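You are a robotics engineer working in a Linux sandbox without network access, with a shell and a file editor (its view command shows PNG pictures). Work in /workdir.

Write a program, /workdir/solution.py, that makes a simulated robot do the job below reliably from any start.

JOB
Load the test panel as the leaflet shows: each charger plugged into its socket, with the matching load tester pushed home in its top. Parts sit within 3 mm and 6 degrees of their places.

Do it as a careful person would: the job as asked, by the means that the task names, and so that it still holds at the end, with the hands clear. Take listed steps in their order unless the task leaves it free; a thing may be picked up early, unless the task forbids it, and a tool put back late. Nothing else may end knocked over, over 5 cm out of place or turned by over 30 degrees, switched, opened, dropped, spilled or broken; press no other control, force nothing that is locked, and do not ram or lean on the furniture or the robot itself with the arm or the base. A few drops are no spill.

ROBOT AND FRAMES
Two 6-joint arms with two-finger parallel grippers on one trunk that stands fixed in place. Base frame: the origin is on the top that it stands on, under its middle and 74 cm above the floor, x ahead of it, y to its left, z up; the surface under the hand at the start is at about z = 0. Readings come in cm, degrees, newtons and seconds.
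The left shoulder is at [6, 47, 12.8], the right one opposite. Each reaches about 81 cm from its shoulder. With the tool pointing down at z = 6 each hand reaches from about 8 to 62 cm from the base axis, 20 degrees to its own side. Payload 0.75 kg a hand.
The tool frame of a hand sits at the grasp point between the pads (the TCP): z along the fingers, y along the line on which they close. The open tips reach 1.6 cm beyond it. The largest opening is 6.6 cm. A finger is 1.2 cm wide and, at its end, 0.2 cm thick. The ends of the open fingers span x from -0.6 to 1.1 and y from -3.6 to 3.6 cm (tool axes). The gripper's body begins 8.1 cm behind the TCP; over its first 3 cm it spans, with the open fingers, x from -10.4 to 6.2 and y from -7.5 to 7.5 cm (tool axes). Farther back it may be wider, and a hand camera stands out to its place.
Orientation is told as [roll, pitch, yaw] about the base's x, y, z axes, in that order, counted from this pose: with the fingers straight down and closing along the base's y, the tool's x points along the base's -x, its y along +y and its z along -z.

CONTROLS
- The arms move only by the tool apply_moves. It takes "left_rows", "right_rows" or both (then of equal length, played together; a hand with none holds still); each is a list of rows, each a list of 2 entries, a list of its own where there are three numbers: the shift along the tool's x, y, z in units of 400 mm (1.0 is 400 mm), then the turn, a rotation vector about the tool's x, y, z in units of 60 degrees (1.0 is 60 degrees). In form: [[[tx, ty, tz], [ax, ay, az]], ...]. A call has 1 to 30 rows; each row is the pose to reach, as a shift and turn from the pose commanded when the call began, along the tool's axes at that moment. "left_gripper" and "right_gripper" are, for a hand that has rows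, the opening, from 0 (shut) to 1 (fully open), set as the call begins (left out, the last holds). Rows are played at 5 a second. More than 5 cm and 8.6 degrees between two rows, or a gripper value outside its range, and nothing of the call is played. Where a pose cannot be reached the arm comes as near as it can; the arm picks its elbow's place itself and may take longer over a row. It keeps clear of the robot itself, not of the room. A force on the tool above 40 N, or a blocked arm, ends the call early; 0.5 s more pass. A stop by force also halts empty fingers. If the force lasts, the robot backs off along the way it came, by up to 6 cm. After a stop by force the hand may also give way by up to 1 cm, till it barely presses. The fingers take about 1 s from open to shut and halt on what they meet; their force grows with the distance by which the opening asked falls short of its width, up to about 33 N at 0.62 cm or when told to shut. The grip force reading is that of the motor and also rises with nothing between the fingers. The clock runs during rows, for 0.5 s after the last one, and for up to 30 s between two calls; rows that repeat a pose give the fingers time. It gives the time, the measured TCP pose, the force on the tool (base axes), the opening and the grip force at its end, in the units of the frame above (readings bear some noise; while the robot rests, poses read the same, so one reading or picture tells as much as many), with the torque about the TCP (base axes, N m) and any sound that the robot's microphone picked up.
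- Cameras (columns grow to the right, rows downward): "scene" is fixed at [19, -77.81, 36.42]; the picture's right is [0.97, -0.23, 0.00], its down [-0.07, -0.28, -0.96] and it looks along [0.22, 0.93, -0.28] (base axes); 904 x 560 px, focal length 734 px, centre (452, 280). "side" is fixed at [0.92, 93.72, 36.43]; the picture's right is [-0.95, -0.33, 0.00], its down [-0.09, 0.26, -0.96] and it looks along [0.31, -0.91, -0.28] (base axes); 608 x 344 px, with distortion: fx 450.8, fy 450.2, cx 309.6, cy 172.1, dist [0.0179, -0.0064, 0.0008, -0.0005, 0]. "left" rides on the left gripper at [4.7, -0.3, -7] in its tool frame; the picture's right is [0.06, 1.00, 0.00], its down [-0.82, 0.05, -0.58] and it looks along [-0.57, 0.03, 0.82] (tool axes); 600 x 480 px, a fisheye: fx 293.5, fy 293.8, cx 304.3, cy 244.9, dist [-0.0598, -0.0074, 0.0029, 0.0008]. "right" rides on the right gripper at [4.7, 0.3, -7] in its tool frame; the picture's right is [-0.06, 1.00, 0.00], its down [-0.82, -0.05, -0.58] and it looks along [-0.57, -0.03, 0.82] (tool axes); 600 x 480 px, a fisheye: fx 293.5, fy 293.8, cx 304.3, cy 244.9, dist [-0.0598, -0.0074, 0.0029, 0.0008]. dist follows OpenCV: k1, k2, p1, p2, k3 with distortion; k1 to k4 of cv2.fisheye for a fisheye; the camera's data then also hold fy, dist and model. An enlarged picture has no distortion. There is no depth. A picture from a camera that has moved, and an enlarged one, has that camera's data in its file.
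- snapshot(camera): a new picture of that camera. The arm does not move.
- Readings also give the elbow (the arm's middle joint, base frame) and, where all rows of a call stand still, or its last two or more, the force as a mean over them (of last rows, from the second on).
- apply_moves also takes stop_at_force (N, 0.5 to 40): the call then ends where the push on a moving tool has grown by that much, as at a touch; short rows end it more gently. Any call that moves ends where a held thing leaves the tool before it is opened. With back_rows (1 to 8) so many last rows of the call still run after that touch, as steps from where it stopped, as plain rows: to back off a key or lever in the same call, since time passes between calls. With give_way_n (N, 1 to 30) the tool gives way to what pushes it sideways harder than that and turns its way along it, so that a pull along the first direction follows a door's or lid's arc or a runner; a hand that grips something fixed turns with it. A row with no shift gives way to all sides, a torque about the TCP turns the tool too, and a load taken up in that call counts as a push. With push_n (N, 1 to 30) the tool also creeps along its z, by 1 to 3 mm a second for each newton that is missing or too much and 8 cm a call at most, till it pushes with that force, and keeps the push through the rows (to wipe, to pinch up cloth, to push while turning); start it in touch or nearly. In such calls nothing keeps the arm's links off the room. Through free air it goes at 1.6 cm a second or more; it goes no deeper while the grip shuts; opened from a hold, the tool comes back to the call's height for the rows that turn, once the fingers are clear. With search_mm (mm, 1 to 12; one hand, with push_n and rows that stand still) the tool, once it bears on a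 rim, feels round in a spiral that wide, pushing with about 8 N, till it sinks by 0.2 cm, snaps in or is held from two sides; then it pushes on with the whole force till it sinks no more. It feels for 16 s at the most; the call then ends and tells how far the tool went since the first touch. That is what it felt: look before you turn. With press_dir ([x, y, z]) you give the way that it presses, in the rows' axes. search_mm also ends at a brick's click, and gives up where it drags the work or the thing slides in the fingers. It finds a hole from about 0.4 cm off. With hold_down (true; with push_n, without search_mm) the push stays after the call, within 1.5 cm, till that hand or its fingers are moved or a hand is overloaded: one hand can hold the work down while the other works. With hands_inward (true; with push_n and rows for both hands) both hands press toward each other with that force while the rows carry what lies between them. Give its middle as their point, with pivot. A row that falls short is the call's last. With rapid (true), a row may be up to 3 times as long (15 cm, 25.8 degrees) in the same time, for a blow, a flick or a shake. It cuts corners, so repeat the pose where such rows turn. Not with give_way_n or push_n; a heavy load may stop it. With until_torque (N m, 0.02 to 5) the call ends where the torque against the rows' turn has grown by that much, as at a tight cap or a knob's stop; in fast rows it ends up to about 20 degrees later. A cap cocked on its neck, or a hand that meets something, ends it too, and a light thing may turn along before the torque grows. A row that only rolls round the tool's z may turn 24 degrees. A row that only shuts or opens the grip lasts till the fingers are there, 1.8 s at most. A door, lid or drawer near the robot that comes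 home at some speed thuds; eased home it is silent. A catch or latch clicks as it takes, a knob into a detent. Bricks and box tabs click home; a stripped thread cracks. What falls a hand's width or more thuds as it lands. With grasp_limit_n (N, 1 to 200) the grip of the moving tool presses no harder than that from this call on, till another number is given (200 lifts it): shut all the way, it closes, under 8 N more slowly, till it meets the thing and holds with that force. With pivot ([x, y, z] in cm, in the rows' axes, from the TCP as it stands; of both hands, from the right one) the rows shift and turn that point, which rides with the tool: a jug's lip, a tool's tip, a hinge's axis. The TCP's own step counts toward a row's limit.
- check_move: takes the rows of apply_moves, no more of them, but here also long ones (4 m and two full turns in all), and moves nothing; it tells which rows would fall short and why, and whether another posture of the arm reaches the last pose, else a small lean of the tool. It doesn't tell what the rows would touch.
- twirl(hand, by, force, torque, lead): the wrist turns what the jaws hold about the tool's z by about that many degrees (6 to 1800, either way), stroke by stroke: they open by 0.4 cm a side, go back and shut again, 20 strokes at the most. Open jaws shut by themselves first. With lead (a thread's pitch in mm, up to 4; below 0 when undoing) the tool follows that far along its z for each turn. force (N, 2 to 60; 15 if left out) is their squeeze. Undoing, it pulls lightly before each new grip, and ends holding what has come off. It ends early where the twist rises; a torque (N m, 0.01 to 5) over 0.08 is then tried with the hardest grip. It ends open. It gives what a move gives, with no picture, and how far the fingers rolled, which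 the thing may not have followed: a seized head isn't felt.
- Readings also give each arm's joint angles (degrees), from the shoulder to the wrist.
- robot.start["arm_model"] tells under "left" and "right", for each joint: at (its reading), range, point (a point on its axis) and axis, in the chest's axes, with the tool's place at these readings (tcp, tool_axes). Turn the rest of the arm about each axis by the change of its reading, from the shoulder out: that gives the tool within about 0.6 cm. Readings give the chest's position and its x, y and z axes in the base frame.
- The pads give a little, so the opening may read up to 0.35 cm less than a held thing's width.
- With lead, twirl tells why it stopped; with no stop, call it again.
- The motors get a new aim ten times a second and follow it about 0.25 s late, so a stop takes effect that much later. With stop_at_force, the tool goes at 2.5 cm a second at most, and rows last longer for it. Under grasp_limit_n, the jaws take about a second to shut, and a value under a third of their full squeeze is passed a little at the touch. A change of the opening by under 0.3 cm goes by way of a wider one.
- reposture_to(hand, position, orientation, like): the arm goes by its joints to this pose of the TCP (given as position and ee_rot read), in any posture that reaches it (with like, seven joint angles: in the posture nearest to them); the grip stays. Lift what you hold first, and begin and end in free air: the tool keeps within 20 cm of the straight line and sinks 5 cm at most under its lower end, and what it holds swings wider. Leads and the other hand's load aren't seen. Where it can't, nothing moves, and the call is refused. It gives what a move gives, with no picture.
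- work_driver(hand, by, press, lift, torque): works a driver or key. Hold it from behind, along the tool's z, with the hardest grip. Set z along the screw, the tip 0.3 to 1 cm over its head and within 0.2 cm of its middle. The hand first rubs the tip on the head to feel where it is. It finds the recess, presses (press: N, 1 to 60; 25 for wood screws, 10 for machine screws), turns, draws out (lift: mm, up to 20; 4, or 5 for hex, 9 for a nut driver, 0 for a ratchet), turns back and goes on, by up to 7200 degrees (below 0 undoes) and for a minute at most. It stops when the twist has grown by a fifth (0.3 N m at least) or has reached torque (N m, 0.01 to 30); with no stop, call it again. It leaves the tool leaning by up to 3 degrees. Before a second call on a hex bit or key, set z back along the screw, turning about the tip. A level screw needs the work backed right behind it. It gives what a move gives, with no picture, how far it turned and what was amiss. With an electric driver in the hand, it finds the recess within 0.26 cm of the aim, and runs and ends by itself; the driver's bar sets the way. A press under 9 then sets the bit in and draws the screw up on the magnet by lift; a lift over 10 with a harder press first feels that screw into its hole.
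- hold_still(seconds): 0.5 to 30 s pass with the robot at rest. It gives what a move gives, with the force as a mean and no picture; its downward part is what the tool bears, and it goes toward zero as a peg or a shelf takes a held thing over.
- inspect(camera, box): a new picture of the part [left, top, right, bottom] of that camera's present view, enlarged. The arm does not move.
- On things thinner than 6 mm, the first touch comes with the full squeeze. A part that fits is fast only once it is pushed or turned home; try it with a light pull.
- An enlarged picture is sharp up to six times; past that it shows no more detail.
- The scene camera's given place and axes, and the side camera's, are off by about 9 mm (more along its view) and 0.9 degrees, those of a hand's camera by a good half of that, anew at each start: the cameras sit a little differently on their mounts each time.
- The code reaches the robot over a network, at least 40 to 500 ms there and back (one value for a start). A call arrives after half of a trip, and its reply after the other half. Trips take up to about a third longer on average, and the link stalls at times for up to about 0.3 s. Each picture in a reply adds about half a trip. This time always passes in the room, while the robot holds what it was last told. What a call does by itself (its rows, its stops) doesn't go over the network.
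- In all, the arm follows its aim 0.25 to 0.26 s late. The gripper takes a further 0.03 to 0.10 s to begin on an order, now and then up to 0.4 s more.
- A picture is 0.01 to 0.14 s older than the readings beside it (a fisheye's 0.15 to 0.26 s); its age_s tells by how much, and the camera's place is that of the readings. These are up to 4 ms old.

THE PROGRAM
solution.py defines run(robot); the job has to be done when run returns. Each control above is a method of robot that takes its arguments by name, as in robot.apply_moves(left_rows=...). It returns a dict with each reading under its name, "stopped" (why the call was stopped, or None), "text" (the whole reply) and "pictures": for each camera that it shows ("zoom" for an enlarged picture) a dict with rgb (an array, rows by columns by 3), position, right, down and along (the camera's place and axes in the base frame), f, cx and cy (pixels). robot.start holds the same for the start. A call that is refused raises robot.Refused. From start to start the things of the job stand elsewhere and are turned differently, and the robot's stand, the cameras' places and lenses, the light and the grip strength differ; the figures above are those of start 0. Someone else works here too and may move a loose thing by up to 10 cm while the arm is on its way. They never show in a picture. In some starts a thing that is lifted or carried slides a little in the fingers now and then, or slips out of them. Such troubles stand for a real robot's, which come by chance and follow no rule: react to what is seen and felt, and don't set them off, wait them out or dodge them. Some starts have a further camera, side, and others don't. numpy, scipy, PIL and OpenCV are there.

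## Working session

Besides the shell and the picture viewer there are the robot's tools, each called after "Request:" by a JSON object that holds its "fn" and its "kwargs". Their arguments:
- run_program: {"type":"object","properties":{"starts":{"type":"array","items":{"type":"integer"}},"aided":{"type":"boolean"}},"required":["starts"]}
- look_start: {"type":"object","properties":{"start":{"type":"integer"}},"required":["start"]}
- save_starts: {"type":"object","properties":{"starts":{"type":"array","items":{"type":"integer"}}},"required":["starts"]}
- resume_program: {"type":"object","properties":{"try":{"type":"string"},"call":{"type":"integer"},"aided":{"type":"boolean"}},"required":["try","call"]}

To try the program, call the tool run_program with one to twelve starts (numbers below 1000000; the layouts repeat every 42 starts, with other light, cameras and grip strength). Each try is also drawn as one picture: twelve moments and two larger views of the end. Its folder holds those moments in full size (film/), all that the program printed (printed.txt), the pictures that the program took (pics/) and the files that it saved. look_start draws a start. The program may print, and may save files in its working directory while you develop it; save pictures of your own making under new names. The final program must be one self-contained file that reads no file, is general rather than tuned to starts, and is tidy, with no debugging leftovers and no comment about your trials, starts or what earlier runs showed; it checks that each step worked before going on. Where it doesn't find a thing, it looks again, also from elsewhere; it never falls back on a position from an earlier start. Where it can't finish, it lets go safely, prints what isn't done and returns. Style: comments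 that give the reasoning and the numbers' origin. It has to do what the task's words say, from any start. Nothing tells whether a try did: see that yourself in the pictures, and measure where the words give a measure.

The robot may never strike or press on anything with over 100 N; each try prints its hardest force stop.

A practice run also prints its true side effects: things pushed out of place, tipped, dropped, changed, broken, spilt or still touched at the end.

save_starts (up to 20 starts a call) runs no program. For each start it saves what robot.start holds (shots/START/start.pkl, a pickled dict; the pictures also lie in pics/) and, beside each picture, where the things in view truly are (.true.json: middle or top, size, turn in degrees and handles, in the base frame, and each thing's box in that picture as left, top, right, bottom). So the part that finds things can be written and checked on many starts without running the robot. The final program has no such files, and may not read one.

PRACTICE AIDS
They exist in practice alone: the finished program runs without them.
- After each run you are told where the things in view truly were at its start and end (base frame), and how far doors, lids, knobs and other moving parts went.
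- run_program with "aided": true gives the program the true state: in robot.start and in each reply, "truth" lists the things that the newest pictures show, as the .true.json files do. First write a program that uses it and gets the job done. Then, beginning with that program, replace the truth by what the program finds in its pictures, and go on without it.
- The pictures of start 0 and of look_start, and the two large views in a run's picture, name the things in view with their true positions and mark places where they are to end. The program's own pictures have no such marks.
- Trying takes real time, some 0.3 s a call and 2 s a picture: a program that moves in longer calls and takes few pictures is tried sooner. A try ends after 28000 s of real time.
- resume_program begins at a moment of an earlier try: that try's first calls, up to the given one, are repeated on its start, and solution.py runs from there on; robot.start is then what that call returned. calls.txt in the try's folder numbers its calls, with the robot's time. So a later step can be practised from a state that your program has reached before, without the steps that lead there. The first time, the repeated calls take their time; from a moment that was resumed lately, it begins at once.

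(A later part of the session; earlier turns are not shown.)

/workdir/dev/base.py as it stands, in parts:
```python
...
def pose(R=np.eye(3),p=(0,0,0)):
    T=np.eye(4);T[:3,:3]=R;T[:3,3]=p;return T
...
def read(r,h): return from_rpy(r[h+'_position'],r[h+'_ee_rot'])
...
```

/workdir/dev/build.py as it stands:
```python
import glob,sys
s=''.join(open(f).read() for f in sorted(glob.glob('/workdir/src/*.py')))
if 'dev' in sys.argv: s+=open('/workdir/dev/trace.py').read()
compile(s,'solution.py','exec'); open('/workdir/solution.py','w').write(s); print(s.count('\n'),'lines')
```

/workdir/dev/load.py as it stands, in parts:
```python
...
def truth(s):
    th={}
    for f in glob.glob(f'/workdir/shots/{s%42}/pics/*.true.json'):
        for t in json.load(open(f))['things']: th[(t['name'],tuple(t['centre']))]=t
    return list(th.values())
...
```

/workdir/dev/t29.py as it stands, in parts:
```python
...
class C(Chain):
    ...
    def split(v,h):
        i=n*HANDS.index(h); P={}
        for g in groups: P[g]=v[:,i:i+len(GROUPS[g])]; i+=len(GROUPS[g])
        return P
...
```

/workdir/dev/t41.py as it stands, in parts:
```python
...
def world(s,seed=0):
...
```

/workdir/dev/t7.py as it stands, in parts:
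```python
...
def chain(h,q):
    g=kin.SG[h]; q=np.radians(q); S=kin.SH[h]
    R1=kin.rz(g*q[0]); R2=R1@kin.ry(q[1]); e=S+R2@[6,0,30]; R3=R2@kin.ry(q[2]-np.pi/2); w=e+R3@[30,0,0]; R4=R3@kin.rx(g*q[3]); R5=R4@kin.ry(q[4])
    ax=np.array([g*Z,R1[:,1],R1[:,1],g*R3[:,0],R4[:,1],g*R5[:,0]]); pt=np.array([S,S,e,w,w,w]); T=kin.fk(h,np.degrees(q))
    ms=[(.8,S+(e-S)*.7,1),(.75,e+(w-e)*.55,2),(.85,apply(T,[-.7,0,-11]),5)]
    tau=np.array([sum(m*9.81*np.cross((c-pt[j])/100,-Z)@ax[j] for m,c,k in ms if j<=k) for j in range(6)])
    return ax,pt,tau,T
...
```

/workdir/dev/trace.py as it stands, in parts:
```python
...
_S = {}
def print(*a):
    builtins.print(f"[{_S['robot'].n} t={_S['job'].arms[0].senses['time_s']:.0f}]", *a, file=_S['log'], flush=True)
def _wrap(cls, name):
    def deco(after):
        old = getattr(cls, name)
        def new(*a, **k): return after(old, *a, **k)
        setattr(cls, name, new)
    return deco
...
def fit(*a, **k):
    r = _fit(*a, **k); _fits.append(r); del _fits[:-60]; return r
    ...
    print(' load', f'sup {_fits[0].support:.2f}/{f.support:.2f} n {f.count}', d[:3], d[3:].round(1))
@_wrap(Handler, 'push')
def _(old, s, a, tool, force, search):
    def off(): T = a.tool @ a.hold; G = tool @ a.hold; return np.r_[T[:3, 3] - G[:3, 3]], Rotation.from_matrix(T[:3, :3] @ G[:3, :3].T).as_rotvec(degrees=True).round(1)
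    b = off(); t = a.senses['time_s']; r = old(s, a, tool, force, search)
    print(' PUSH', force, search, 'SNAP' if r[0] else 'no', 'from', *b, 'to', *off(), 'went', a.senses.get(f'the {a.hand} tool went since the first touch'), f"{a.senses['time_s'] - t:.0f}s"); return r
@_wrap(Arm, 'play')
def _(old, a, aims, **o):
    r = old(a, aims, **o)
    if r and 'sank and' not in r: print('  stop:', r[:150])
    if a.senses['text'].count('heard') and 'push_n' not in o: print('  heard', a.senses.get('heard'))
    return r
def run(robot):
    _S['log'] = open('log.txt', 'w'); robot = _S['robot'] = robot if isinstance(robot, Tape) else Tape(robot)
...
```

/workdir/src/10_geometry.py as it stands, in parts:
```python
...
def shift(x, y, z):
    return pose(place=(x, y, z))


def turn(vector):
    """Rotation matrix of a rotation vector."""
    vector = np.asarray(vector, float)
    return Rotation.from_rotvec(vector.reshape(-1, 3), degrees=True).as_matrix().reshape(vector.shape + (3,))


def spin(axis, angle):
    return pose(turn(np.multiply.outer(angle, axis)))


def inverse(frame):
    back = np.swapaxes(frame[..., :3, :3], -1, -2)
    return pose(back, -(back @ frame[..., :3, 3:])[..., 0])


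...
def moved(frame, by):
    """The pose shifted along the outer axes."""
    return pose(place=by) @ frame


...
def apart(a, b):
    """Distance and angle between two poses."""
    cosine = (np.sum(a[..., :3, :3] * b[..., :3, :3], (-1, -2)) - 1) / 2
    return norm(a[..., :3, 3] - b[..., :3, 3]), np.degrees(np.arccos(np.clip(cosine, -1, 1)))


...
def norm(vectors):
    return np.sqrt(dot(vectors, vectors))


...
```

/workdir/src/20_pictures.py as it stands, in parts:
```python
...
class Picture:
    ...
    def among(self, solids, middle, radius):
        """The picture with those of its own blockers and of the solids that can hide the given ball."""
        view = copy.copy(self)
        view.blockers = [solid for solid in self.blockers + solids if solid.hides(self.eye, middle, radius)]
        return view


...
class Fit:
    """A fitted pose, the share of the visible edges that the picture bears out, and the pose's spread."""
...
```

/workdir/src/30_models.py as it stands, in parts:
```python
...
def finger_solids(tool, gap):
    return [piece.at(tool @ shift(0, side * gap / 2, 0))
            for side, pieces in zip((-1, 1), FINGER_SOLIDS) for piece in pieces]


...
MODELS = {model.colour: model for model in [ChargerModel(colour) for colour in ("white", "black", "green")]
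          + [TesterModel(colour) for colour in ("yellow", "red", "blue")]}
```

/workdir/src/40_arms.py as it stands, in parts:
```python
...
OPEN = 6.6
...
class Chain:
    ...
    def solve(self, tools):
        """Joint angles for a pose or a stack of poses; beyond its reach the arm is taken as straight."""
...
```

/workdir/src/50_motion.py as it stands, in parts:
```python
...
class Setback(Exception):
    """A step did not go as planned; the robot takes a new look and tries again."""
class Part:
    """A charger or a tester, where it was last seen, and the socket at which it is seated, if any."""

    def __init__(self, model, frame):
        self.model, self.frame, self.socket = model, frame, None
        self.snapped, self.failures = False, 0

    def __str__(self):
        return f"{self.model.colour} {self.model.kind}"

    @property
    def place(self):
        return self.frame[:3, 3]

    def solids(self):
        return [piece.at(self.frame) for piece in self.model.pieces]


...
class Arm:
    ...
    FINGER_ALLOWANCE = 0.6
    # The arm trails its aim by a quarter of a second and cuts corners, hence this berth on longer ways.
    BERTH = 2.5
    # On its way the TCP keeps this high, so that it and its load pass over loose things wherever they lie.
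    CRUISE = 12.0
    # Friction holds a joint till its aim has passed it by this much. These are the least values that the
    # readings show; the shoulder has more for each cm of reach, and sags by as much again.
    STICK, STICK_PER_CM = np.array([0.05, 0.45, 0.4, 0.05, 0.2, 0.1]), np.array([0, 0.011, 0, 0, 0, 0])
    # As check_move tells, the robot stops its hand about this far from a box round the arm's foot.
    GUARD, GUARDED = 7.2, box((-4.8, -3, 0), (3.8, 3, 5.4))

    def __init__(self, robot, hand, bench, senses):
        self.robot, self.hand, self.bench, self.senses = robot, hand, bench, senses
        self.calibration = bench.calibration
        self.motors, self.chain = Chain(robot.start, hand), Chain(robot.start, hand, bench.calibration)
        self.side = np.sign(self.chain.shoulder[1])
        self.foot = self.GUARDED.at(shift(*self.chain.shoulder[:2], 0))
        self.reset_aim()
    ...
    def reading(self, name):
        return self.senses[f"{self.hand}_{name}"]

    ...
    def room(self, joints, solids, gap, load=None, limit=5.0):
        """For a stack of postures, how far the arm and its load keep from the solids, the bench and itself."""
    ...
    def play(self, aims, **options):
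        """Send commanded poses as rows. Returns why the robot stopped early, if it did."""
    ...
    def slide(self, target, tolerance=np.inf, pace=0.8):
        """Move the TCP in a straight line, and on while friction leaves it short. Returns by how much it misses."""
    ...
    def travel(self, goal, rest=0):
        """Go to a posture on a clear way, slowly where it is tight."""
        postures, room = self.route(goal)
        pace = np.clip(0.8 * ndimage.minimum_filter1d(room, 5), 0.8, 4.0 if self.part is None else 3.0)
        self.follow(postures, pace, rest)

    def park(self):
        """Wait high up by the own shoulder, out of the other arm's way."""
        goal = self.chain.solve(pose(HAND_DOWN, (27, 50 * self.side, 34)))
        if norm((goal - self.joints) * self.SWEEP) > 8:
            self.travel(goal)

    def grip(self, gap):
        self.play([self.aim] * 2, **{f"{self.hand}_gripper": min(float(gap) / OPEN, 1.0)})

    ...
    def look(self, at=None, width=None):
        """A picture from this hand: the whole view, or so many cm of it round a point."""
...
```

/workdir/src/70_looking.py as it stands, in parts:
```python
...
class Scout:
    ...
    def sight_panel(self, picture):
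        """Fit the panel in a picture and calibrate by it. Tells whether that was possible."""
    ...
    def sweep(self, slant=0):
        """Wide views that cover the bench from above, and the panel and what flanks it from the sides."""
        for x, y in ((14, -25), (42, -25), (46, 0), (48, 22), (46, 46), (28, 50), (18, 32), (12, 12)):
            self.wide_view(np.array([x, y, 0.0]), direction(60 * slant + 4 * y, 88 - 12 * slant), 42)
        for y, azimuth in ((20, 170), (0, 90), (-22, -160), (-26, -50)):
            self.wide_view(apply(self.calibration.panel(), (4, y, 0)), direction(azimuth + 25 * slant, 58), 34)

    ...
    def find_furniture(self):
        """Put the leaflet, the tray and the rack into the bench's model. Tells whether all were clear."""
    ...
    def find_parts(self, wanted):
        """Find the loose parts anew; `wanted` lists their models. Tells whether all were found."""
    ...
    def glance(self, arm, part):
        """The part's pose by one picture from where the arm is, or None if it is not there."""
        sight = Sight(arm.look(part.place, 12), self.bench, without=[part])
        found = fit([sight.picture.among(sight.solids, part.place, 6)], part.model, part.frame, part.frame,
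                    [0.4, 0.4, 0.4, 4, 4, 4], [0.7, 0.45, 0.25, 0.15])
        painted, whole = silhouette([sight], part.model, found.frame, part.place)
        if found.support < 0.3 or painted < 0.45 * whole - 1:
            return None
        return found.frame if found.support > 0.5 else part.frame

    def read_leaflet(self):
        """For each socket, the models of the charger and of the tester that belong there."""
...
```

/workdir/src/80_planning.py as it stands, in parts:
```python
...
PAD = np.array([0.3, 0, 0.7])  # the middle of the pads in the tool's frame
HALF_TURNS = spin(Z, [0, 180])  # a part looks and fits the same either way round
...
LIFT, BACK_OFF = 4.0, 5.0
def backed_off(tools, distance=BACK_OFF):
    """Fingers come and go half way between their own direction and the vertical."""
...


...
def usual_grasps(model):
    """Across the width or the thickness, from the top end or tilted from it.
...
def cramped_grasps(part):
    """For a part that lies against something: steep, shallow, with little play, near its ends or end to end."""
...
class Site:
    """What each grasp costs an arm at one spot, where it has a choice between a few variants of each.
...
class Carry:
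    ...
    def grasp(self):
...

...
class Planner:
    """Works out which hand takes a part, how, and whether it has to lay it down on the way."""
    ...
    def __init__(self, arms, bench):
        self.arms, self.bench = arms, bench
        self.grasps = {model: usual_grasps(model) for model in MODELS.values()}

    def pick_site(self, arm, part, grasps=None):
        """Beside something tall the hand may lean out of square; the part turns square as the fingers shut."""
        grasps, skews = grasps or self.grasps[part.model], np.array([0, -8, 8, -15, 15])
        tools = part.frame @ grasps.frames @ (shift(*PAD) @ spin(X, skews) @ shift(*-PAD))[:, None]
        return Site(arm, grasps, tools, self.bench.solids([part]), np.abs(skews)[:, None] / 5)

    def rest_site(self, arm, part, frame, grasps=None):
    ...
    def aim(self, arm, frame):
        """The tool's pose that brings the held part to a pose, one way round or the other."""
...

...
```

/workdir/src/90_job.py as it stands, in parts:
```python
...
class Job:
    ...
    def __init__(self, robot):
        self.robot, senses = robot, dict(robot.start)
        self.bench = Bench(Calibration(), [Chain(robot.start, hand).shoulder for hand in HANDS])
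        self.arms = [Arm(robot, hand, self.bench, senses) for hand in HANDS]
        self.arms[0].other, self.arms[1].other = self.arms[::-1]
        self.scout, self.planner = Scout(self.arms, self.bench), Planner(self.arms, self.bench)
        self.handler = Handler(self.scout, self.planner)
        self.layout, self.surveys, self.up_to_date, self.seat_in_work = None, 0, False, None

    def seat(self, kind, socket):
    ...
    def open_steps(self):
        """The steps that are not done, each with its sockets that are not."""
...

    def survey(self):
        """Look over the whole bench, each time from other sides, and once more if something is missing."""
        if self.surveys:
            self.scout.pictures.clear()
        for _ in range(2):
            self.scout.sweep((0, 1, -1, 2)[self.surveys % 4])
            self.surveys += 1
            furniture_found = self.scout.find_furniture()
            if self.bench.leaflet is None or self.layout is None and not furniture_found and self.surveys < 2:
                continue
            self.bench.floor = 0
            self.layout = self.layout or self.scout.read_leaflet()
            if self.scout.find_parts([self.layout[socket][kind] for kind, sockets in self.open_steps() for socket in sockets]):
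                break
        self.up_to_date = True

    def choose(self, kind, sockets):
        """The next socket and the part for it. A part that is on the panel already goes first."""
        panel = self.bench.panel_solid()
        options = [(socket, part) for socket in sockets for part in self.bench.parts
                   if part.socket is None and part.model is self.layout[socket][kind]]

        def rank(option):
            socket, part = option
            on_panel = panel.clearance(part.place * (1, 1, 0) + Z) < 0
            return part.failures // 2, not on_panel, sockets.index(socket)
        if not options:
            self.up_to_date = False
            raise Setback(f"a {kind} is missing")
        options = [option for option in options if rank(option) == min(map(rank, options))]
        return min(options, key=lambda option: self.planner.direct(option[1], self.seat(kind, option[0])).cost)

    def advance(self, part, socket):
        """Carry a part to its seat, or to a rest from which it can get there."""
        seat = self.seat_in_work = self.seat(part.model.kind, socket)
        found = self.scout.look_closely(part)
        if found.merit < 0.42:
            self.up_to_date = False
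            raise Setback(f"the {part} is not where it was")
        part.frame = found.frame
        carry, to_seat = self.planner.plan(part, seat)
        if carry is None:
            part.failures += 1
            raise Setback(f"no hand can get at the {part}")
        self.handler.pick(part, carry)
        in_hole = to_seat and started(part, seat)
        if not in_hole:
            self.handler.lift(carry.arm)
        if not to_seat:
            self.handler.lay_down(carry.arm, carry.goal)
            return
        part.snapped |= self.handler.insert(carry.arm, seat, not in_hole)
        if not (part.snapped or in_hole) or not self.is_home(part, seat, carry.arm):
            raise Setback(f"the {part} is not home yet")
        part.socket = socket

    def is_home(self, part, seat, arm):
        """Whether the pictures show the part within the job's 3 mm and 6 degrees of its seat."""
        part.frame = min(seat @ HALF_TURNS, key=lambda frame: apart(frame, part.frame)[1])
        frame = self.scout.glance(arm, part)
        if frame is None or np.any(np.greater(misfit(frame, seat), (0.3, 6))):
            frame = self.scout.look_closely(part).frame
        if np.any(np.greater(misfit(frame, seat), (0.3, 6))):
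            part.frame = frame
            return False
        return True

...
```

```bash
cd /workdir; cat > src/85_handling.py <<'EOF'


# ---------------------------------------------------------------- handling parts

def misfit(frame, seat):
    """The distance and the angle between a part and its seat, whichever way round it is."""
    distances, angles = apart(frame, seat @ HALF_TURNS)
    return distances[0], angles.min()


def started(model, frame, seat):
    """Whether a part stands with its stem some way into its hole."""
    offset = frame[:3, 3] - seat[:3, 3]
    return norm(offset[:2]) < 0.8 and offset[2] < model.stem - 0.4 and misfit(frame, seat)[1] < 15


class Handler:
    """Picks parts up, lays them down and pushes them home."""

    # Chargers snap home at 20 to 27 N and testers below 15 N; the robot pushes with 30 N at most.
    FORCES = {"charger": (26, 30), "tester": (16, 24)}

    def __init__(self, scout, planner):
        self.scout, self.planner, self.bench = scout, planner, scout.bench

    def widest(self, arm, tool, part, opening):
        """The fingers open up to 1 cm wider than they must, where that brings them no nearer to anything."""
        openings = np.minimum(opening + np.array([0, 0.5, 1]), OPEN)
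        posture, solids = arm.chain.solve(tool[None]), self.bench.solids([part])
        rooms = [arm.room(posture, solids, gap, limit=1.5)[0] for gap in openings]
        return max(gap for gap, room in zip(openings, rooms) if room > min(rooms[0], 1.5) - 0.05)

    def withdraw(self, arm, opening):
        arm.part = None
        arm.grip(opening)
        arm.slide(backed_off(arm.tool), 1.2)

    def pick(self, part, carry):
        """Grip a part where it lies."""
        arm, tool = carry.arm, carry.tool(0)
        opening = self.widest(arm, tool, part, carry.opening)
        arm.other.park()
        arm.grip(opening)
        arm.travel(arm.chain.solve(backed_off(tool)), rest=3)
        # Someone may have moved it meanwhile; this last look also takes out what the calibration misses here.
        frame = self.scout.glance(arm, part)
        if frame is None:
            raise Setback(f"the {part} is no longer where it was")
        tool, part.frame = frame @ inverse(part.frame) @ tool, frame
        try:
            # Each of the shrinking steps works off what the last one left.
            for distance in (3.5, 2, 0.8, 0):
                if arm.slide(backed_off(tool, distance), 0.4) > 0.8:
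                    raise Setback(f"the fingers met something on their way to the {part}")
            place = (inverse(arm.tool) @ tool @ inverse(carry.grasp))[:3, 3]
            arm.grip(0)
            if not -0.45 < arm.gap - carry.width < 0.3:  # the pads give by up to 0.35 cm
                raise Setback(f"the fingers did not close on the {part} as planned")
        except Setback:
            self.withdraw(arm, opening)
            raise
        # Closing has centred the part between the pads and turned it square.
        arm.part, arm.hold, arm.heard = part, pose(carry.grasp[:3, :3].T, place * (1, 0, 1)), ""

    def see_load(self, arm):
        """Measure how the part sits in the fingers. Between flat pads it can only slide and turn in their plane."""
        model = arm.part.model
        picture = arm.look(arm.load[:3, 3], 10)
        picture.blockers = finger_solids(picture.tool, picture.gap)
        pads = picture.tool @ shift(*PAD)

        def settle(x, z, angle):
            guess = pads @ shift(x, 0, z) @ spin(Y, angle) @ shift(*-PAD) @ arm.hold
            return fit([picture], model, guess, pads, [0.6, 0.1, 0.6, 2.5, 10, 3], [0.5, 0.3, 0.18, 0.1])
        found = settle(0, 0, 0)
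        if found.support < 0.6:
            slips = itertools.product((-0.8, 0, 0.8), (0, 0.8), (-24, -8, 8, 24))
            found = max([found] + [settle(*slip) for slip in slips], key=Fit.evidence)
        if found.support > 0.4:
            arm.hold = inverse(picture.tool) @ found.frame

    def bring(self, arm, frame, rises):
        """Bring the held part over a pose and lower it to each of the heights in turn."""
        for _ in range(3):
            planned = self.planner.aim(arm, frame)
            arm.travel(arm.chain.solve(moved(planned, rises[0] * Z)), rest=3)
            self.see_load(arm)
            self.scout.sight_panel(arm.look())
            tool = self.planner.aim(arm, frame)
            distance, angle = apart(tool, planned)
            if distance < 1 and angle < 8:
                for rise in rises[1:-1]:
                    arm.slide(moved(tool, rise * Z), 0.3)
                arm.slide(moved(tool, rises[-1] * Z))  # this one may end in touch
                return
        raise Setback(f"the {arm.part} keeps sliding in the fingers")

    def lift(self, arm):
        arm.slide(moved(arm.tool, LIFT * Z), 1.0)
        if arm.gap < 0.7:
            raise Setback(f"the {arm.part} slipped out")

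    def release(self, arm):
        arm.part.frame = arm.load
        self.withdraw(arm, self.widest(arm, arm.tool, arm.part, arm.gap + 1.3))

    def lay_down(self, arm, frame):
        self.bring(arm, frame, (4, 1.6, 0.5, -0.1))
        self.release(arm)

    def push(self, arm, force, rocking=0, **options):
        """Push the held part straight down, rocking it about its foot if asked. Tells whether it has snapped home."""
        foot = arm.aim @ arm.hold @ shift(0, 0, -arm.part.model.half[2])
        turns = np.repeat([0 * X, X, -X, Y, -Y, 0 * X], 3, 0) * rocking if rocking else np.zeros((5, 3))
        aims = foot @ pose(turn(turns)) @ inverse(foot) @ arm.aim
        arm.play(aims, push_n=force, press_dir=(-arm.aim[2, :3]).tolist(), **options)
        return arm.heard.rfind("snap") > arm.heard.rfind("pop")

    def insert(self, arm, seat):
        """Push the held part into its seat and let go. Tells whether it snapped home."""
        part, snapped = arm.part, False
        first, last = self.FORCES[part.model.kind]
        for search in (4, 6, 8):
            if not started(part.model, arm.load, seat):
                self.lift(arm)
                self.bring(arm, seat, part.model.stem + np.array([2.5, 1.4, 0.7, 0.22]))
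                snapped = self.push(arm, first, search_mm=search)
                if not snapped:  # the hand may have sunk only because the part slid in it
                    self.see_load(arm)
            if snapped or started(part.model, arm.load, seat):
                snapped = snapped or self.push(arm, last) or self.push(arm, last, rocking=2)
                self.release(arm)
                return snapped
        raise Setback(f"the {part} does not find its hole")
EOF
python3 - <<'EOF'
def sub(path,old,new,count=1):
    s=open(path).read(); assert old in s,(path,old); open(path,'w').write(s.replace(old,new,count))
p='src/50_motion.py'
sub(p,'''    @property
    def lag(self):''','''    @property
    def load(self):
        return self.tool @ self.hold

    @property
    def lag(self):''')
p='src/70_looking.py'
sub(p,'''        found = fit([sight.picture.among(sight.solids, part.place, 6)], part.model, part.frame, part.frame,
                    [0.4, 0.4, 0.4, 4, 4, 4], [0.7, 0.45, 0.25, 0.15])
''','''        # One picture tells little about depth and tilt, so those stay much as they were.
        found = fit([sight.picture.among(sight.solids, part.place, 6)], part.model, part.frame, shift(*part.place),
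                    [0.4, 0.4, 0.06, 0.7, 0.7, 2], [0.7, 0.45, 0.25, 0.15])
''')
p='src/80_planning.py'
sub(p,'''        return Site(arm, grasps, tools, self.bench.solids([part]), np.abs(skews)[:, None] / 5)
''','''        extra = np.abs(skews)[:, None] / 5
        for failed_arm, failed_tool in self.failed:
            distance, angle = apart(tools, failed_tool)
            extra = extra + (failed_arm is arm) * (distance < 2.5) * np.maximum(2 - angle / 20, 0)
        return Site(arm, grasps, tools, self.bench.solids([part]), extra)
''')
sub(p,'''        self.grasps = {model: usual_grasps(model) for model in MODELS.values()}
''','''        self.grasps = {model: usual_grasps(model) for model in MODELS.values()}
        self.failed = []  # the arm and tool pose of each carry that went wrong; ones like them cost more
''')
p='src/90_job.py'
a=open(p).read(); i=a.index('    def survey(self)'); j=a.index('    def choose(')
a=a[:i]+'''    def survey(self):
        """Look over the whole bench, each time from other sides, and once more if something is unclear."""
        if self.layout is not None:
            self.scout.pictures.clear()  # things may have moved since
        for last in (False, True):
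            self.scout.sweep(next(self.slants))
            if self.scout.find_furniture() or self.layout is not None or last:
                self.bench.floor = 0
                self.layout = self.layout or self.scout.read_leaflet()
                wanted = [self.layout[socket][kind] for kind, sockets in self.open_steps() for socket in sockets]
                if self.scout.find_parts(wanted):
                    break
        self.up_to_date = True

'''+a[j:]
i=a.index('        self.handler.pick(part, carry)'); j=a.index('    def is_home(')
a=a[:i]+'''        pushed_before = started(part.model, part.frame, seat)
        try:
            self.handler.pick(part, carry)
            if not to_seat:
                self.handler.lift(carry.arm)
                self.handler.lay_down(carry.arm, carry.goal)
                return
            part.snapped = self.handler.insert(carry.arm, seat)
        except Setback:
            self.planner.failed.append((carry.arm, carry.tool(0)))
            raise
        # A snap can be missed, so a part also counts that looks home after a second grip and the hardest push.
        if not (part.snapped or pushed_before) or not self.is_home(part, seat, carry.arm):
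            raise Setback(f"the {part} is not home yet")
        part.socket = socket

'''+a[j:]
a=a.replace('''        self.layout, self.surveys, self.up_to_date, self.seat_in_work = None, 0, False, None
''','''        self.layout, self.up_to_date, self.seat_in_work = None, False, None
        self.slants = itertools.cycle((0, 1, -1, 2))
''')
open(p,'w').write(a)
p='dev/trace.py'
a=open(p).read(); i=a.index("@_wrap(Handler, 'push')"); j=a.index("@_wrap(Arm, 'play')")
a=a[:i]+'''@_wrap(Handler, 'push')
def _(old, s, a, force, rocking=0, **o):
    seat = _S['job'].seat_in_work
    def off(): T = a.load; G = min(seat @ HALF_TURNS, key=lambda g: apart(g, T)[1]); return np.r_[T[:3, 3] - G[:3, 3]], Rotation.from_matrix(T[:3, :3] @ G[:3, :3].T).as_rotvec(degrees=True).round(1)
    b = off(); t = a.senses['time_s']; r = old(s, a, force, rocking, **o)
    print(' PUSH', force, 'rock' if rocking else o.get('search_mm', 'plain'), 'SNAP' if r else 'no', 'from', *b, 'to', *off(), f"{a.senses['time_s'] - t:.0f}s"); return r
@_wrap(Arm, 'slide')
def _(old, a, target, tolerance=np.inf, **o):
    n = _S['robot'].n; r = old(a, target, tolerance, **o); k = _S['robot'].n - n
    if r > 0.45 and tolerance < 1 or k > 2: print(f'  slide miss {r:.2f} after {k}', a.tool[:3, 3] - target[:3, 3], a.reading('force'))
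    return r
'''+a[j:]
open(p,'w').write(a)
EOF
python3 dev/build.py dev; cat dev/cache.py | head -20; (timeout 550 python3 dev/t41.py 1 19 16 40 21 15 9 > tmp/a.txt &  timeout 550 python3 dev/t41.py 1 2 27 0 8 35 36 > tmp/b.txt; wait); cat tmp/a.txt tmp/b.txt
```

```text
2161 lines
exec(open('/workdir/dev/load.py').read()); exec(open('/workdir/dev/exp.py').read())
ST=[0,1,2,9,11,18,21,30,35,38,40,41]
def load(s,run='016'):
    f=f'/workdir/tmp/cal_{run}_{s}.npy'
    if os.path.exists(f):
        cal,bench,arms,scout,pics,robot=replay_pictures(f'{run}_start{s}',learn=False,values=np.load(f))
    else:
        cal,bench,arms,scout,pics,robot=replay_pictures(f'{run}_start{s}'); np.save(f,cal.values)
    return cal,bench,arms,scout,pics,robot
def tp(s):
    c=np.mean([t['centre'] for t in truth(s) if 'tester' in t['name']],0); return shift(round(c[0]-4),round(c[1]+26.5),5)
19 [33.  6.] L48(5) L48(5) Lp(2)L12(2) L60(6) FAIL[19. 46.  1.] Lp(3)L12(2) | R48(3) R24(2) R12(1) R30(2) R18(1) R0(1) | 8
16 [28.  1.] Lp(2)R18(2) Lp(2)L18(2) L36(4) Lp(4)R18(2) L*36(6) Rp(2)L24(3) | R24(2) R6(1) R6(1) R18(1) R6(1) R0(1) | 13
40 [33. 11.] Lp(2)L12(2) L48(5) L54(5) L54(6) FAIL[20. 46.  1.] Lp(2)L12(2) | R60(5) L24(2) R18(1) L36(3) R24(2) R12(1) | 8
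21 [28.  1.] L18(2) Lp(2)L18(2) L60(7) Lt(4)R36(4) Lp(2)L18(2) L36(4) | R24(2) R6(1) R6(1) R18(1) R6(1) R0(1) | 11
15 [33.  6.] L54(7) L42(4) L54(6) Lp(2)L12(2) Lp(2)L12(2) Lp(3)L12(2) | R48(3) R24(2) R12(1) R30(2) R18(1) R0(1) | 9
9 [18. -4.] Lp(2)R24(2) L42(5) L36(4) Lp(4)R18(3) Lp(2)L18(3) Rp(2)L18(3) | R12(1) R0(1) R0(1) R6(1) R6(1) R0(1) | 15
2 [28. -9.] R60(7) Lp(2)R18(2) L12(2) L*p(9)R18(2) L48(6) Rp(2)L12(2) | R6(1) R0(1) R6(1) R6(1) R6(1) R0(1) | 12
27 [28. -9.] FAIL[38. 31.  1.]FAIL[33. 31.  1.] L42(5) L42(5) Rp(2)R12(2) Lp(2)R18(2) FAIL[38. 31.  1.]FAIL[33. 31.  1.] | R6(1) R0(1) R6(1) R6(1) R6(1) R0(1) | 10
0 [33.  1.] L36(5) L6(1) L*36(6) Lp(2)R18(2) L60(7) L48(5) | R36(2) R18(1) R6(1) R18(2) R6(1) R0(1) | 8
8 [33.  1.] L60(8) L54(6) L36(4) Lp(3)R18(2) Lp(2)L12(2) L*54(9) | R36(2) R18(1) R6(1) R18(2) R6(1) R0(1) | 9
35 [18. -4.] R60(7) L42(5) L*36(6) Rp(2)R18(2) Lp(3)L24(3) Lp(2)L18(3) | R12(1) R0(1) R0(1) R6(1) R6(1) R0(1) | 17
36 [18. -4.] R60(8) Lp(2)L12(2) L36(4) Lp(3)R18(2) R*42(8) Rp(2)L18(3) | R12(1) R0(1) R0(1) R6(1) R6(1) R0(1) | 20
```

```bash
cd /workdir; ls tmp/parts_* | tr '\n' ' '; python3 - <<'EOF'
exec(open('/workdir/dev/t41.py').read().split("if __name__")[0])
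for s in (19,40):
  print([t for t in truth(s) if 'white' in t['name']])
  for seed in (0,1,2):
    cal,bench,arms=world(s,seed); pl=Planner(arms,bench); a=arms[0]
    p=min(bench.parts,key=lambda p:norm(p.place-(19,46,1)))
    for g in (None,cramped_grasps(p)):
        site=pl.pick_site(a,p,g); v,i=np.nonzero(np.isfinite(site.costs)); T=site.tools[v,i]; q=a.chain.solve(T)
        room=np.array([a.room(a.chain.solve(np.array([t,backed_off(t)])),site.solids,site.grasps.openings[k],limit=2.2).min() for t,k in zip(T,i)])
        o=np.argsort(-room)[:3]
        print(s,seed,p.place,p.frame[:3,2],len(v),[(room[k].round(2),q[k].round(),T[k][:3,2]) for k in o[:2]])
EOF
```

```text
tmp/parts_0.pkl tmp/parts_1.pkl tmp/parts_11.pkl tmp/parts_18.pkl tmp/parts_2.pkl tmp/parts_21.pkl tmp/parts_30.pkl tmp/parts_35.pkl tmp/parts_38.pkl tmp/parts_40.pkl tmp/parts_41.pkl tmp/parts_9.pkl [{'name': 'white fast charger', 'centre': [17.8, 22.6, 1.4], 'size': [4.4, 2.8, 6.9], 'yaw': 12.0, 'tilt': 90, 'foot_top_z': [0.0, 2.8], 'box': [292, -59, 376, -15]}, {'name': 'white fast charger', 'centre': [19.4, 46.4, 1.4], 'size': [4.4, 2.8, 6.9], 'yaw': 151.0, 'tilt': 90, 'foot_top_z': [0.0, 2.8], 'box': [485, 12, 558, 96]}]
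19 0 [19.86 47.23  1.4 ] [0.48 0.87 0.  ] 604 [(np.float64(0.69), array([ -26.,   18.,  132.,   14.,   84., -161.]), array([-0.61, -0.56, -0.57])), (np.float64(0.64), array([ -24.,   14.,  134.,   13.,   81., -158.]), array([-0.57, -0.5 , -0.65]))]
19 0 [19.86 47.23  1.4 ] [0.48 0.87 0.  ] 862 [(np.float64(1.32), array([ -19.,    0.,  139.,    8.,   73., -146.]), array([-0.46, -0.3 , -0.84])), (np.float64(1.26), array([-19.,   1., 138.,   8.,  73.,  33.]), array([-0.46, -0.3 , -0.84]))]
19 1 [18.94 45.57  1.4 ] [-0.48 -0.87  0.  ] 614 [(np.float64(-1.02), array([ -14.,    1.,  144.,   14.,   73., -147.]), array([-0.5 , -0.37, -0.78])), (np.float64(-1.05), array([ -11.,   -3.,  145.,   13.,   70., -142.]), array([-0.46, -0.3 , -0.84]))]
19 1 [18.94 45.57  1.4 ] [-0.48 -0.87  0.  ] 872 [(np.float64(0.39), array([ -16.,   -2.,  142.,   10.,   72., -144.]), array([-0.46, -0.3 , -0.84])), (np.float64(0.34), array([-16.,  -1., 141.,   9.,  72.,  35.]), array([-0.46, -0.3 , -0.84]))]
19 2 [19.86 47.23  1.4 ] [0.48 0.87 0.  ] 604 [(np.float64(0.69), array([ -26.,   18.,  132.,   14.,   84., -161.]), array([-0.61, -0.56, -0.57])), (np.float64(0.64), array([ -24.,   14.,  134.,   13.,   81., -158.]), array([-0.57, -0.5 , -0.65]))]
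19 2 [19.86 47.23  1.4 ] [0.48 0.87 0.  ] 862 [(np.float64(1.32), array([ -19.,    0.,  139.,    8.,   73., -146.]), array([-0.46, -0.3 , -0.84])), (np.float64(1.26), array([-19.,   1., 138.,   8.,  73.,  33.]), array([-0.46, -0.3 , -0.84]))]
[{'name': 'white fast charger', 'centre': [20.5, 47.2, 1.4], 'size': [4.4, 2.8, 6.9], 'yaw': 176.0, 'tilt': 90, 'foot_top_z': [0.0, 2.8], 'box': [406, 21, 492, 88]}, {'name': 'white fast charger', 'centre': [21.8, 28.4, 1.4], 'size': [4.4, 2.8, 6.9], 'yaw': -72.0, 'tilt': 90, 'foot_top_z': [0.0, 2.8], 'box': [227, -2, 291, 64]}]
40 0 [20.51 48.22  1.35] [ 0.07  1.   -0.  ] 678 [(np.float64(0.39), array([ -38.,   10.,  139.,   22.,   78., -153.]), array([-0.3 , -0.7 , -0.65])), (np.float64(0.36), array([ -38.,   11.,  139.,   22.,   77., -153.]), array([-0.3 , -0.7 , -0.65]))]
40 0 [20.51 48.22  1.35] [ 0.07  1.   -0.  ] 990 [(np.float64(0.73), array([ -32.,   -2.,  142.,   15.,   71., -139.]), array([-0.29, -0.46, -0.84])), (np.float64(0.68), array([ -32.,   -1.,  142.,   15.,   69., -139.]), array([-0.29, -0.46, -0.84]))]
40 1 [20.43 46.25  1.4 ] [-0.07 -1.    0.  ] 707 [(np.float64(-0.27), array([ 40.,   5., 143., -23.,  72., 147.]), array([-0.21,  0.66, -0.72])), (np.float64(-0.28), array([ 42.,   8., 142., -25.,  76., 151.]), array([-0.21,  0.73, -0.65]))]
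40 1 [20.43 46.25  1.4 ] [-0.07 -1.    0.  ] 1018 [(np.float64(0.57), array([ -28.,   -3.,  144.,   17.,   70., -136.]), array([-0.29, -0.46, -0.84])), (np.float64(0.39), array([ -27.,   -3.,  144.,   17.,   69., -136.]), array([-0.29, -0.46, -0.84]))]
40 2 [20.43 46.25  1.4 ] [-0.07 -1.    0.  ] 707 [(np.float64(-0.15), array([ 43.,   9., 142., -24.,  75., 152.]), array([-0.21,  0.73, -0.65])), (np.float64(-0.16), array([ 44.,  13., 140., -26.,  79., 156.]), array([-0.2 ,  0.8 , -0.57]))]
40 2 [20.43 46.25  1.4 ] [-0.07 -1.    0.  ] 1018 [(np.float64(0.57), array([ -28.,   -3.,  144.,   17.,   70., -136.]), array([-0.29, -0.46, -0.84])), (np.float64(0.39), array([ -27.,   -3.,  144.,   17.,   69., -136.]), array([-0.29, -0.46, -0.84]))]
```

```bash
cd /workdir; python3 - <<'EOF'
def sub(path,old,new,count=1):
    s=open(path).read(); assert old in s,(path,old); open(path,'w').write(s.replace(old,new,count))
sub('src/50_motion.py','''    # As check_move tells, the robot stops its hand about this far from a box round the arm's foot.
    GUARD, GUARDED = 7.2,''','''    # As check_move tells, the robot stops its hand 6.4 to 8 cm short of a box round the arm's foot.
    GUARD, GUARDED = 6.4,''')
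EOF
python3 dev/build.py dev
```

```text
2161 lines
```

Request:
{"fn": "run_program", "kwargs": {"starts": [19,27,82,42]}}

```text
start 19: the program ran to its end; ended at 869 s after 422 calls; force stops 0; side effects: none; picture: runs/019_start19/film.png
truly, at the start (base frame, cm): white fast charger middle [17.8, 22.6, 1.4], turned 12.0 degrees; yellow load tester middle [40.6, -25.8, 3.8], turned -90.0 degrees; black fast charger middle [42.8, 48.1, 1.4], turned -70.0 degrees; red load tester middle [40.6, -15.2, 3.8], turned -90.0 degrees; green fast charger middle [49.3, 35.7, 1.4], turned 171.0 degrees; blue load tester middle [40.6, -20.5, 3.8], turned -90.0 degrees; green fast charger middle [48.0, 24.8, 1.4], turned 14.0 degrees; blue load tester middle [33.4, -20.5, 3.8], turned -90.0 degrees; white fast charger middle [19.4, 46.4, 1.4], turned 151.0 degrees; yellow load tester middle [33.4, -25.8, 3.8], turned -90.0 degrees; black fast charger middle [15.5, 32.6, 1.4], turned -127.0 degrees; red load tester middle [33.4, -15.2, 3.8], turned -90.0 degrees; leaflet middle [65.8, 15.1, 13.3], turned -85.0 degrees
truly, at the end (base frame, cm): white fast charger middle [28.5, 6.0, 6.6], turned 90.0 degrees; yellow load tester middle [28.5, 6.0, 12.2], turned -90.0 degrees; black fast charger middle [37.5, 6.0, 6.6], turned 90.0 degrees; red load tester middle [37.5, 6.0, 12.2], turned -90.0 degrees; green fast charger middle [37.5, -2.0, 6.6], turned 90.0 degrees; blue load tester middle [37.5, -2.0, 12.2], turned -90.0 degrees; green fast charger middle [28.5, 14.0, 6.6], turned 90.0 degrees; blue load tester middle [28.5, 14.1, 12.2], turned -90.0 degrees; white fast charger middle [37.5, 14.0, 6.6], turned 90.0 degrees; yellow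 load tester middle [37.5, 14.1, 12.2], turned -90.0 degrees; black fast charger middle [28.5, -2.0, 6.6], turned 90.0 degrees; red load tester middle [28.5, -2.0, 12.2], turned 90.0 degrees

start 27: the program ran to its end; ended at 1005 s after 501 calls; force stops 0; side effects: none; picture: runs/019_start27/film.png
truly, at the start (base frame, cm): white fast charger middle [45.6, 25.4, 1.4], turned -1.0 degrees; yellow load tester middle [35.6, -40.8, 3.8], turned -90.0 degrees; black fast charger middle [14.8, 33.9, 1.4], turned -52.0 degrees; red load tester middle [35.6, -30.2, 3.8], turned -90.0 degrees; green fast charger middle [38.0, 32.3, 1.4], turned -180.0 degrees; blue load tester middle [35.6, -35.5, 3.8], turned -90.0 degrees; green fast charger middle [32.0, 31.2, 1.4], turned 83.0 degrees; blue load tester middle [28.4, -35.5, 3.8], turned -90.0 degrees; white fast charger middle [23.1, 22.8, 1.4], turned -170.0 degrees; yellow load tester middle [28.4, -40.8, 3.8], turned -90.0 degrees; black fast charger middle [43.0, -6.5, 1.4], turned 175.0 degrees; red load tester middle [28.4, -30.2, 3.8], turned -90.0 degrees; leaflet middle [59.4, -4.5, 13.3], turned -86.0 degrees
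truly, at the end (base frame, cm): white fast charger middle [32.5, -1.0, 6.6], turned 90.0 degrees; yellow load tester middle [32.5, -1.2, 12.3], turned 90.0 degrees; black fast charger middle [32.5, -9.0, 6.6], turned 90.0 degrees; red load tester middle [23.5, -16.9, 12.2], turned 89.0 degrees; green fast charger middle [32.5, -17.0, 6.6], turned 90.0 degrees; blue load tester middle [32.5, -16.9, 12.2], turned -90.0 degrees; green fast charger middle [23.5, -1.0, 6.6], turned 90.0 degrees; blue load tester middle [23.5, -0.9, 12.2], turned 90.0 degrees; white fast charger middle [23.5, -9.0, 6.6], turned 90.0 degrees; yellow load tester middle [23.5, -8.9, 12.2], turned 90.0 degrees; black fast charger middle [23.5, -17.0, 6.6], turned 90.0 degrees; red load tester middle [32.5, -9.0, 12.2], turned -90.0 degrees

start 82: the program ran to its end; ended at 1134 s after 557 calls; force stops 1, the hardest at 40 N; side effects: none; picture: runs/019_start82/film.png
truly, at the start (base frame, cm): white fast charger middle [20.5, 47.2, 1.4], turned 176.0 degrees; yellow load tester middle [40.6, -20.8, 3.8], turned -90.0 degrees; black fast charger middle [48.0, 23.8, 1.4], turned -40.0 degrees; red load tester middle [40.6, -10.2, 3.8], turned -90.0 degrees; green fast charger middle [28.6, 53.7, 1.4], turned 113.0 degrees; blue load tester middle [40.6, -15.5, 3.8], turned -90.0 degrees; green fast charger middle [23.7, 38.6, 1.4], turned 119.0 degrees; blue load tester middle [33.4, -15.5, 3.8], turned -90.0 degrees; white fast charger middle [21.8, 28.4, 1.4], turned -72.0 degrees; yellow load tester middle [33.4, -20.8, 3.8], turned -90.0 degrees; black fast charger middle [51.0, 41.1, 1.4], turned 50.0 degrees; red load tester middle [33.4, -10.2,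 3.8], turned -90.0 degrees; leaflet middle [67.2, 10.5, 13.3], turned -91.0 degrees
truly, at the end (base frame, cm): white fast charger middle [28.5, 11.0, 6.6], turned 90.0 degrees; yellow load tester middle [37.5, 19.1, 12.2], turned -90.0 degrees; black fast charger middle [28.5, 3.0, 6.6], turned 90.0 degrees; red load tester middle [28.5, 3.1, 12.2], turned -90.0 degrees; green fast charger middle [37.5, 3.0, 6.6], turned 90.0 degrees; blue load tester middle [37.5, 3.2, 12.2], turned -91.0 degrees; green fast charger middle [28.5, 19.0, 6.6], turned -90.0 degrees; blue load tester middle [28.5, 18.9, 12.2], turned -90.0 degrees; white fast charger middle [37.5, 19.0, 6.6], turned 90.0 degrees; yellow load tester middle [28.5, 11.1, 12.2], turned 91.0 degrees; black fast charger middle [37.5, 11.0, 6.6], turned 90.0 degrees; red load tester middle [37.5, 10.9, 12.2], turned -89.0 degrees

start 42: the program ran to its end; ended at 851 s after 429 calls; force stops 1, the hardest at 52 N; side effects: none; picture: runs/019_start42/film.png
truly, at the start (base frame, cm): white fast charger middle [22.2, 26.7, 1.4], turned -155.0 degrees; yellow load tester middle [40.6, -30.8, 3.8], turned -90.0 degrees; black fast charger middle [50.6, 12.4, 1.4], turned 94.0 degrees; red load tester middle [40.6, -20.2, 3.8], turned -90.0 degrees; green fast charger middle [50.8, 32.0, 1.4], turned -20.0 degrees; blue load tester middle [40.6, -25.5, 3.8], turned -90.0 degrees; green fast charger middle [40.3, 48.0, 1.4], turned 68.0 degrees; blue load tester middle [33.4, -25.5, 3.8], turned -90.0 degrees; white fast charger middle [22.1, 40.2, 1.4], turned -31.0 degrees; yellow load tester middle [33.4, -30.8, 3.8], turned -90.0 degrees; black fast charger middle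 [43.7, 16.0, 3.3], turned 179.0 degrees; red load tester middle [33.4, -20.2, 3.8], turned -90.0 degrees; leaflet middle [66.6, 1.6, 13.3], turned -89.0 degrees
truly, at the end (base frame, cm): white fast charger middle [37.5, 9.0, 6.6], turned 90.0 degrees; yellow load tester middle [37.5, 8.9, 12.2], turned -90.0 degrees; black fast charger middle [28.5, -7.0, 6.6], turned -90.0 degrees; red load tester middle [37.5, 1.1, 12.2], turned -90.0 degrees; green fast charger middle [28.5, 9.0, 6.6], turned 90.0 degrees; blue load tester middle [37.5, -7.0, 12.2], turned 90.0 degrees; green fast charger middle [37.5, -7.0, 6.6], turned 90.0 degrees; blue load tester middle [28.6, 9.1, 12.2], turned -90.0 degrees; white fast charger middle [28.5, 1.0, 6.6], turned 90.0 degrees; yellow load tester middle [28.5, 1.0, 12.2], turned -91.0 degrees; black fast charger middle [37.5, 1.0, 6.6], turned -90.0 degrees; red load tester middle [28.5, -7.0, 12.2], turned -90.0 degrees
```

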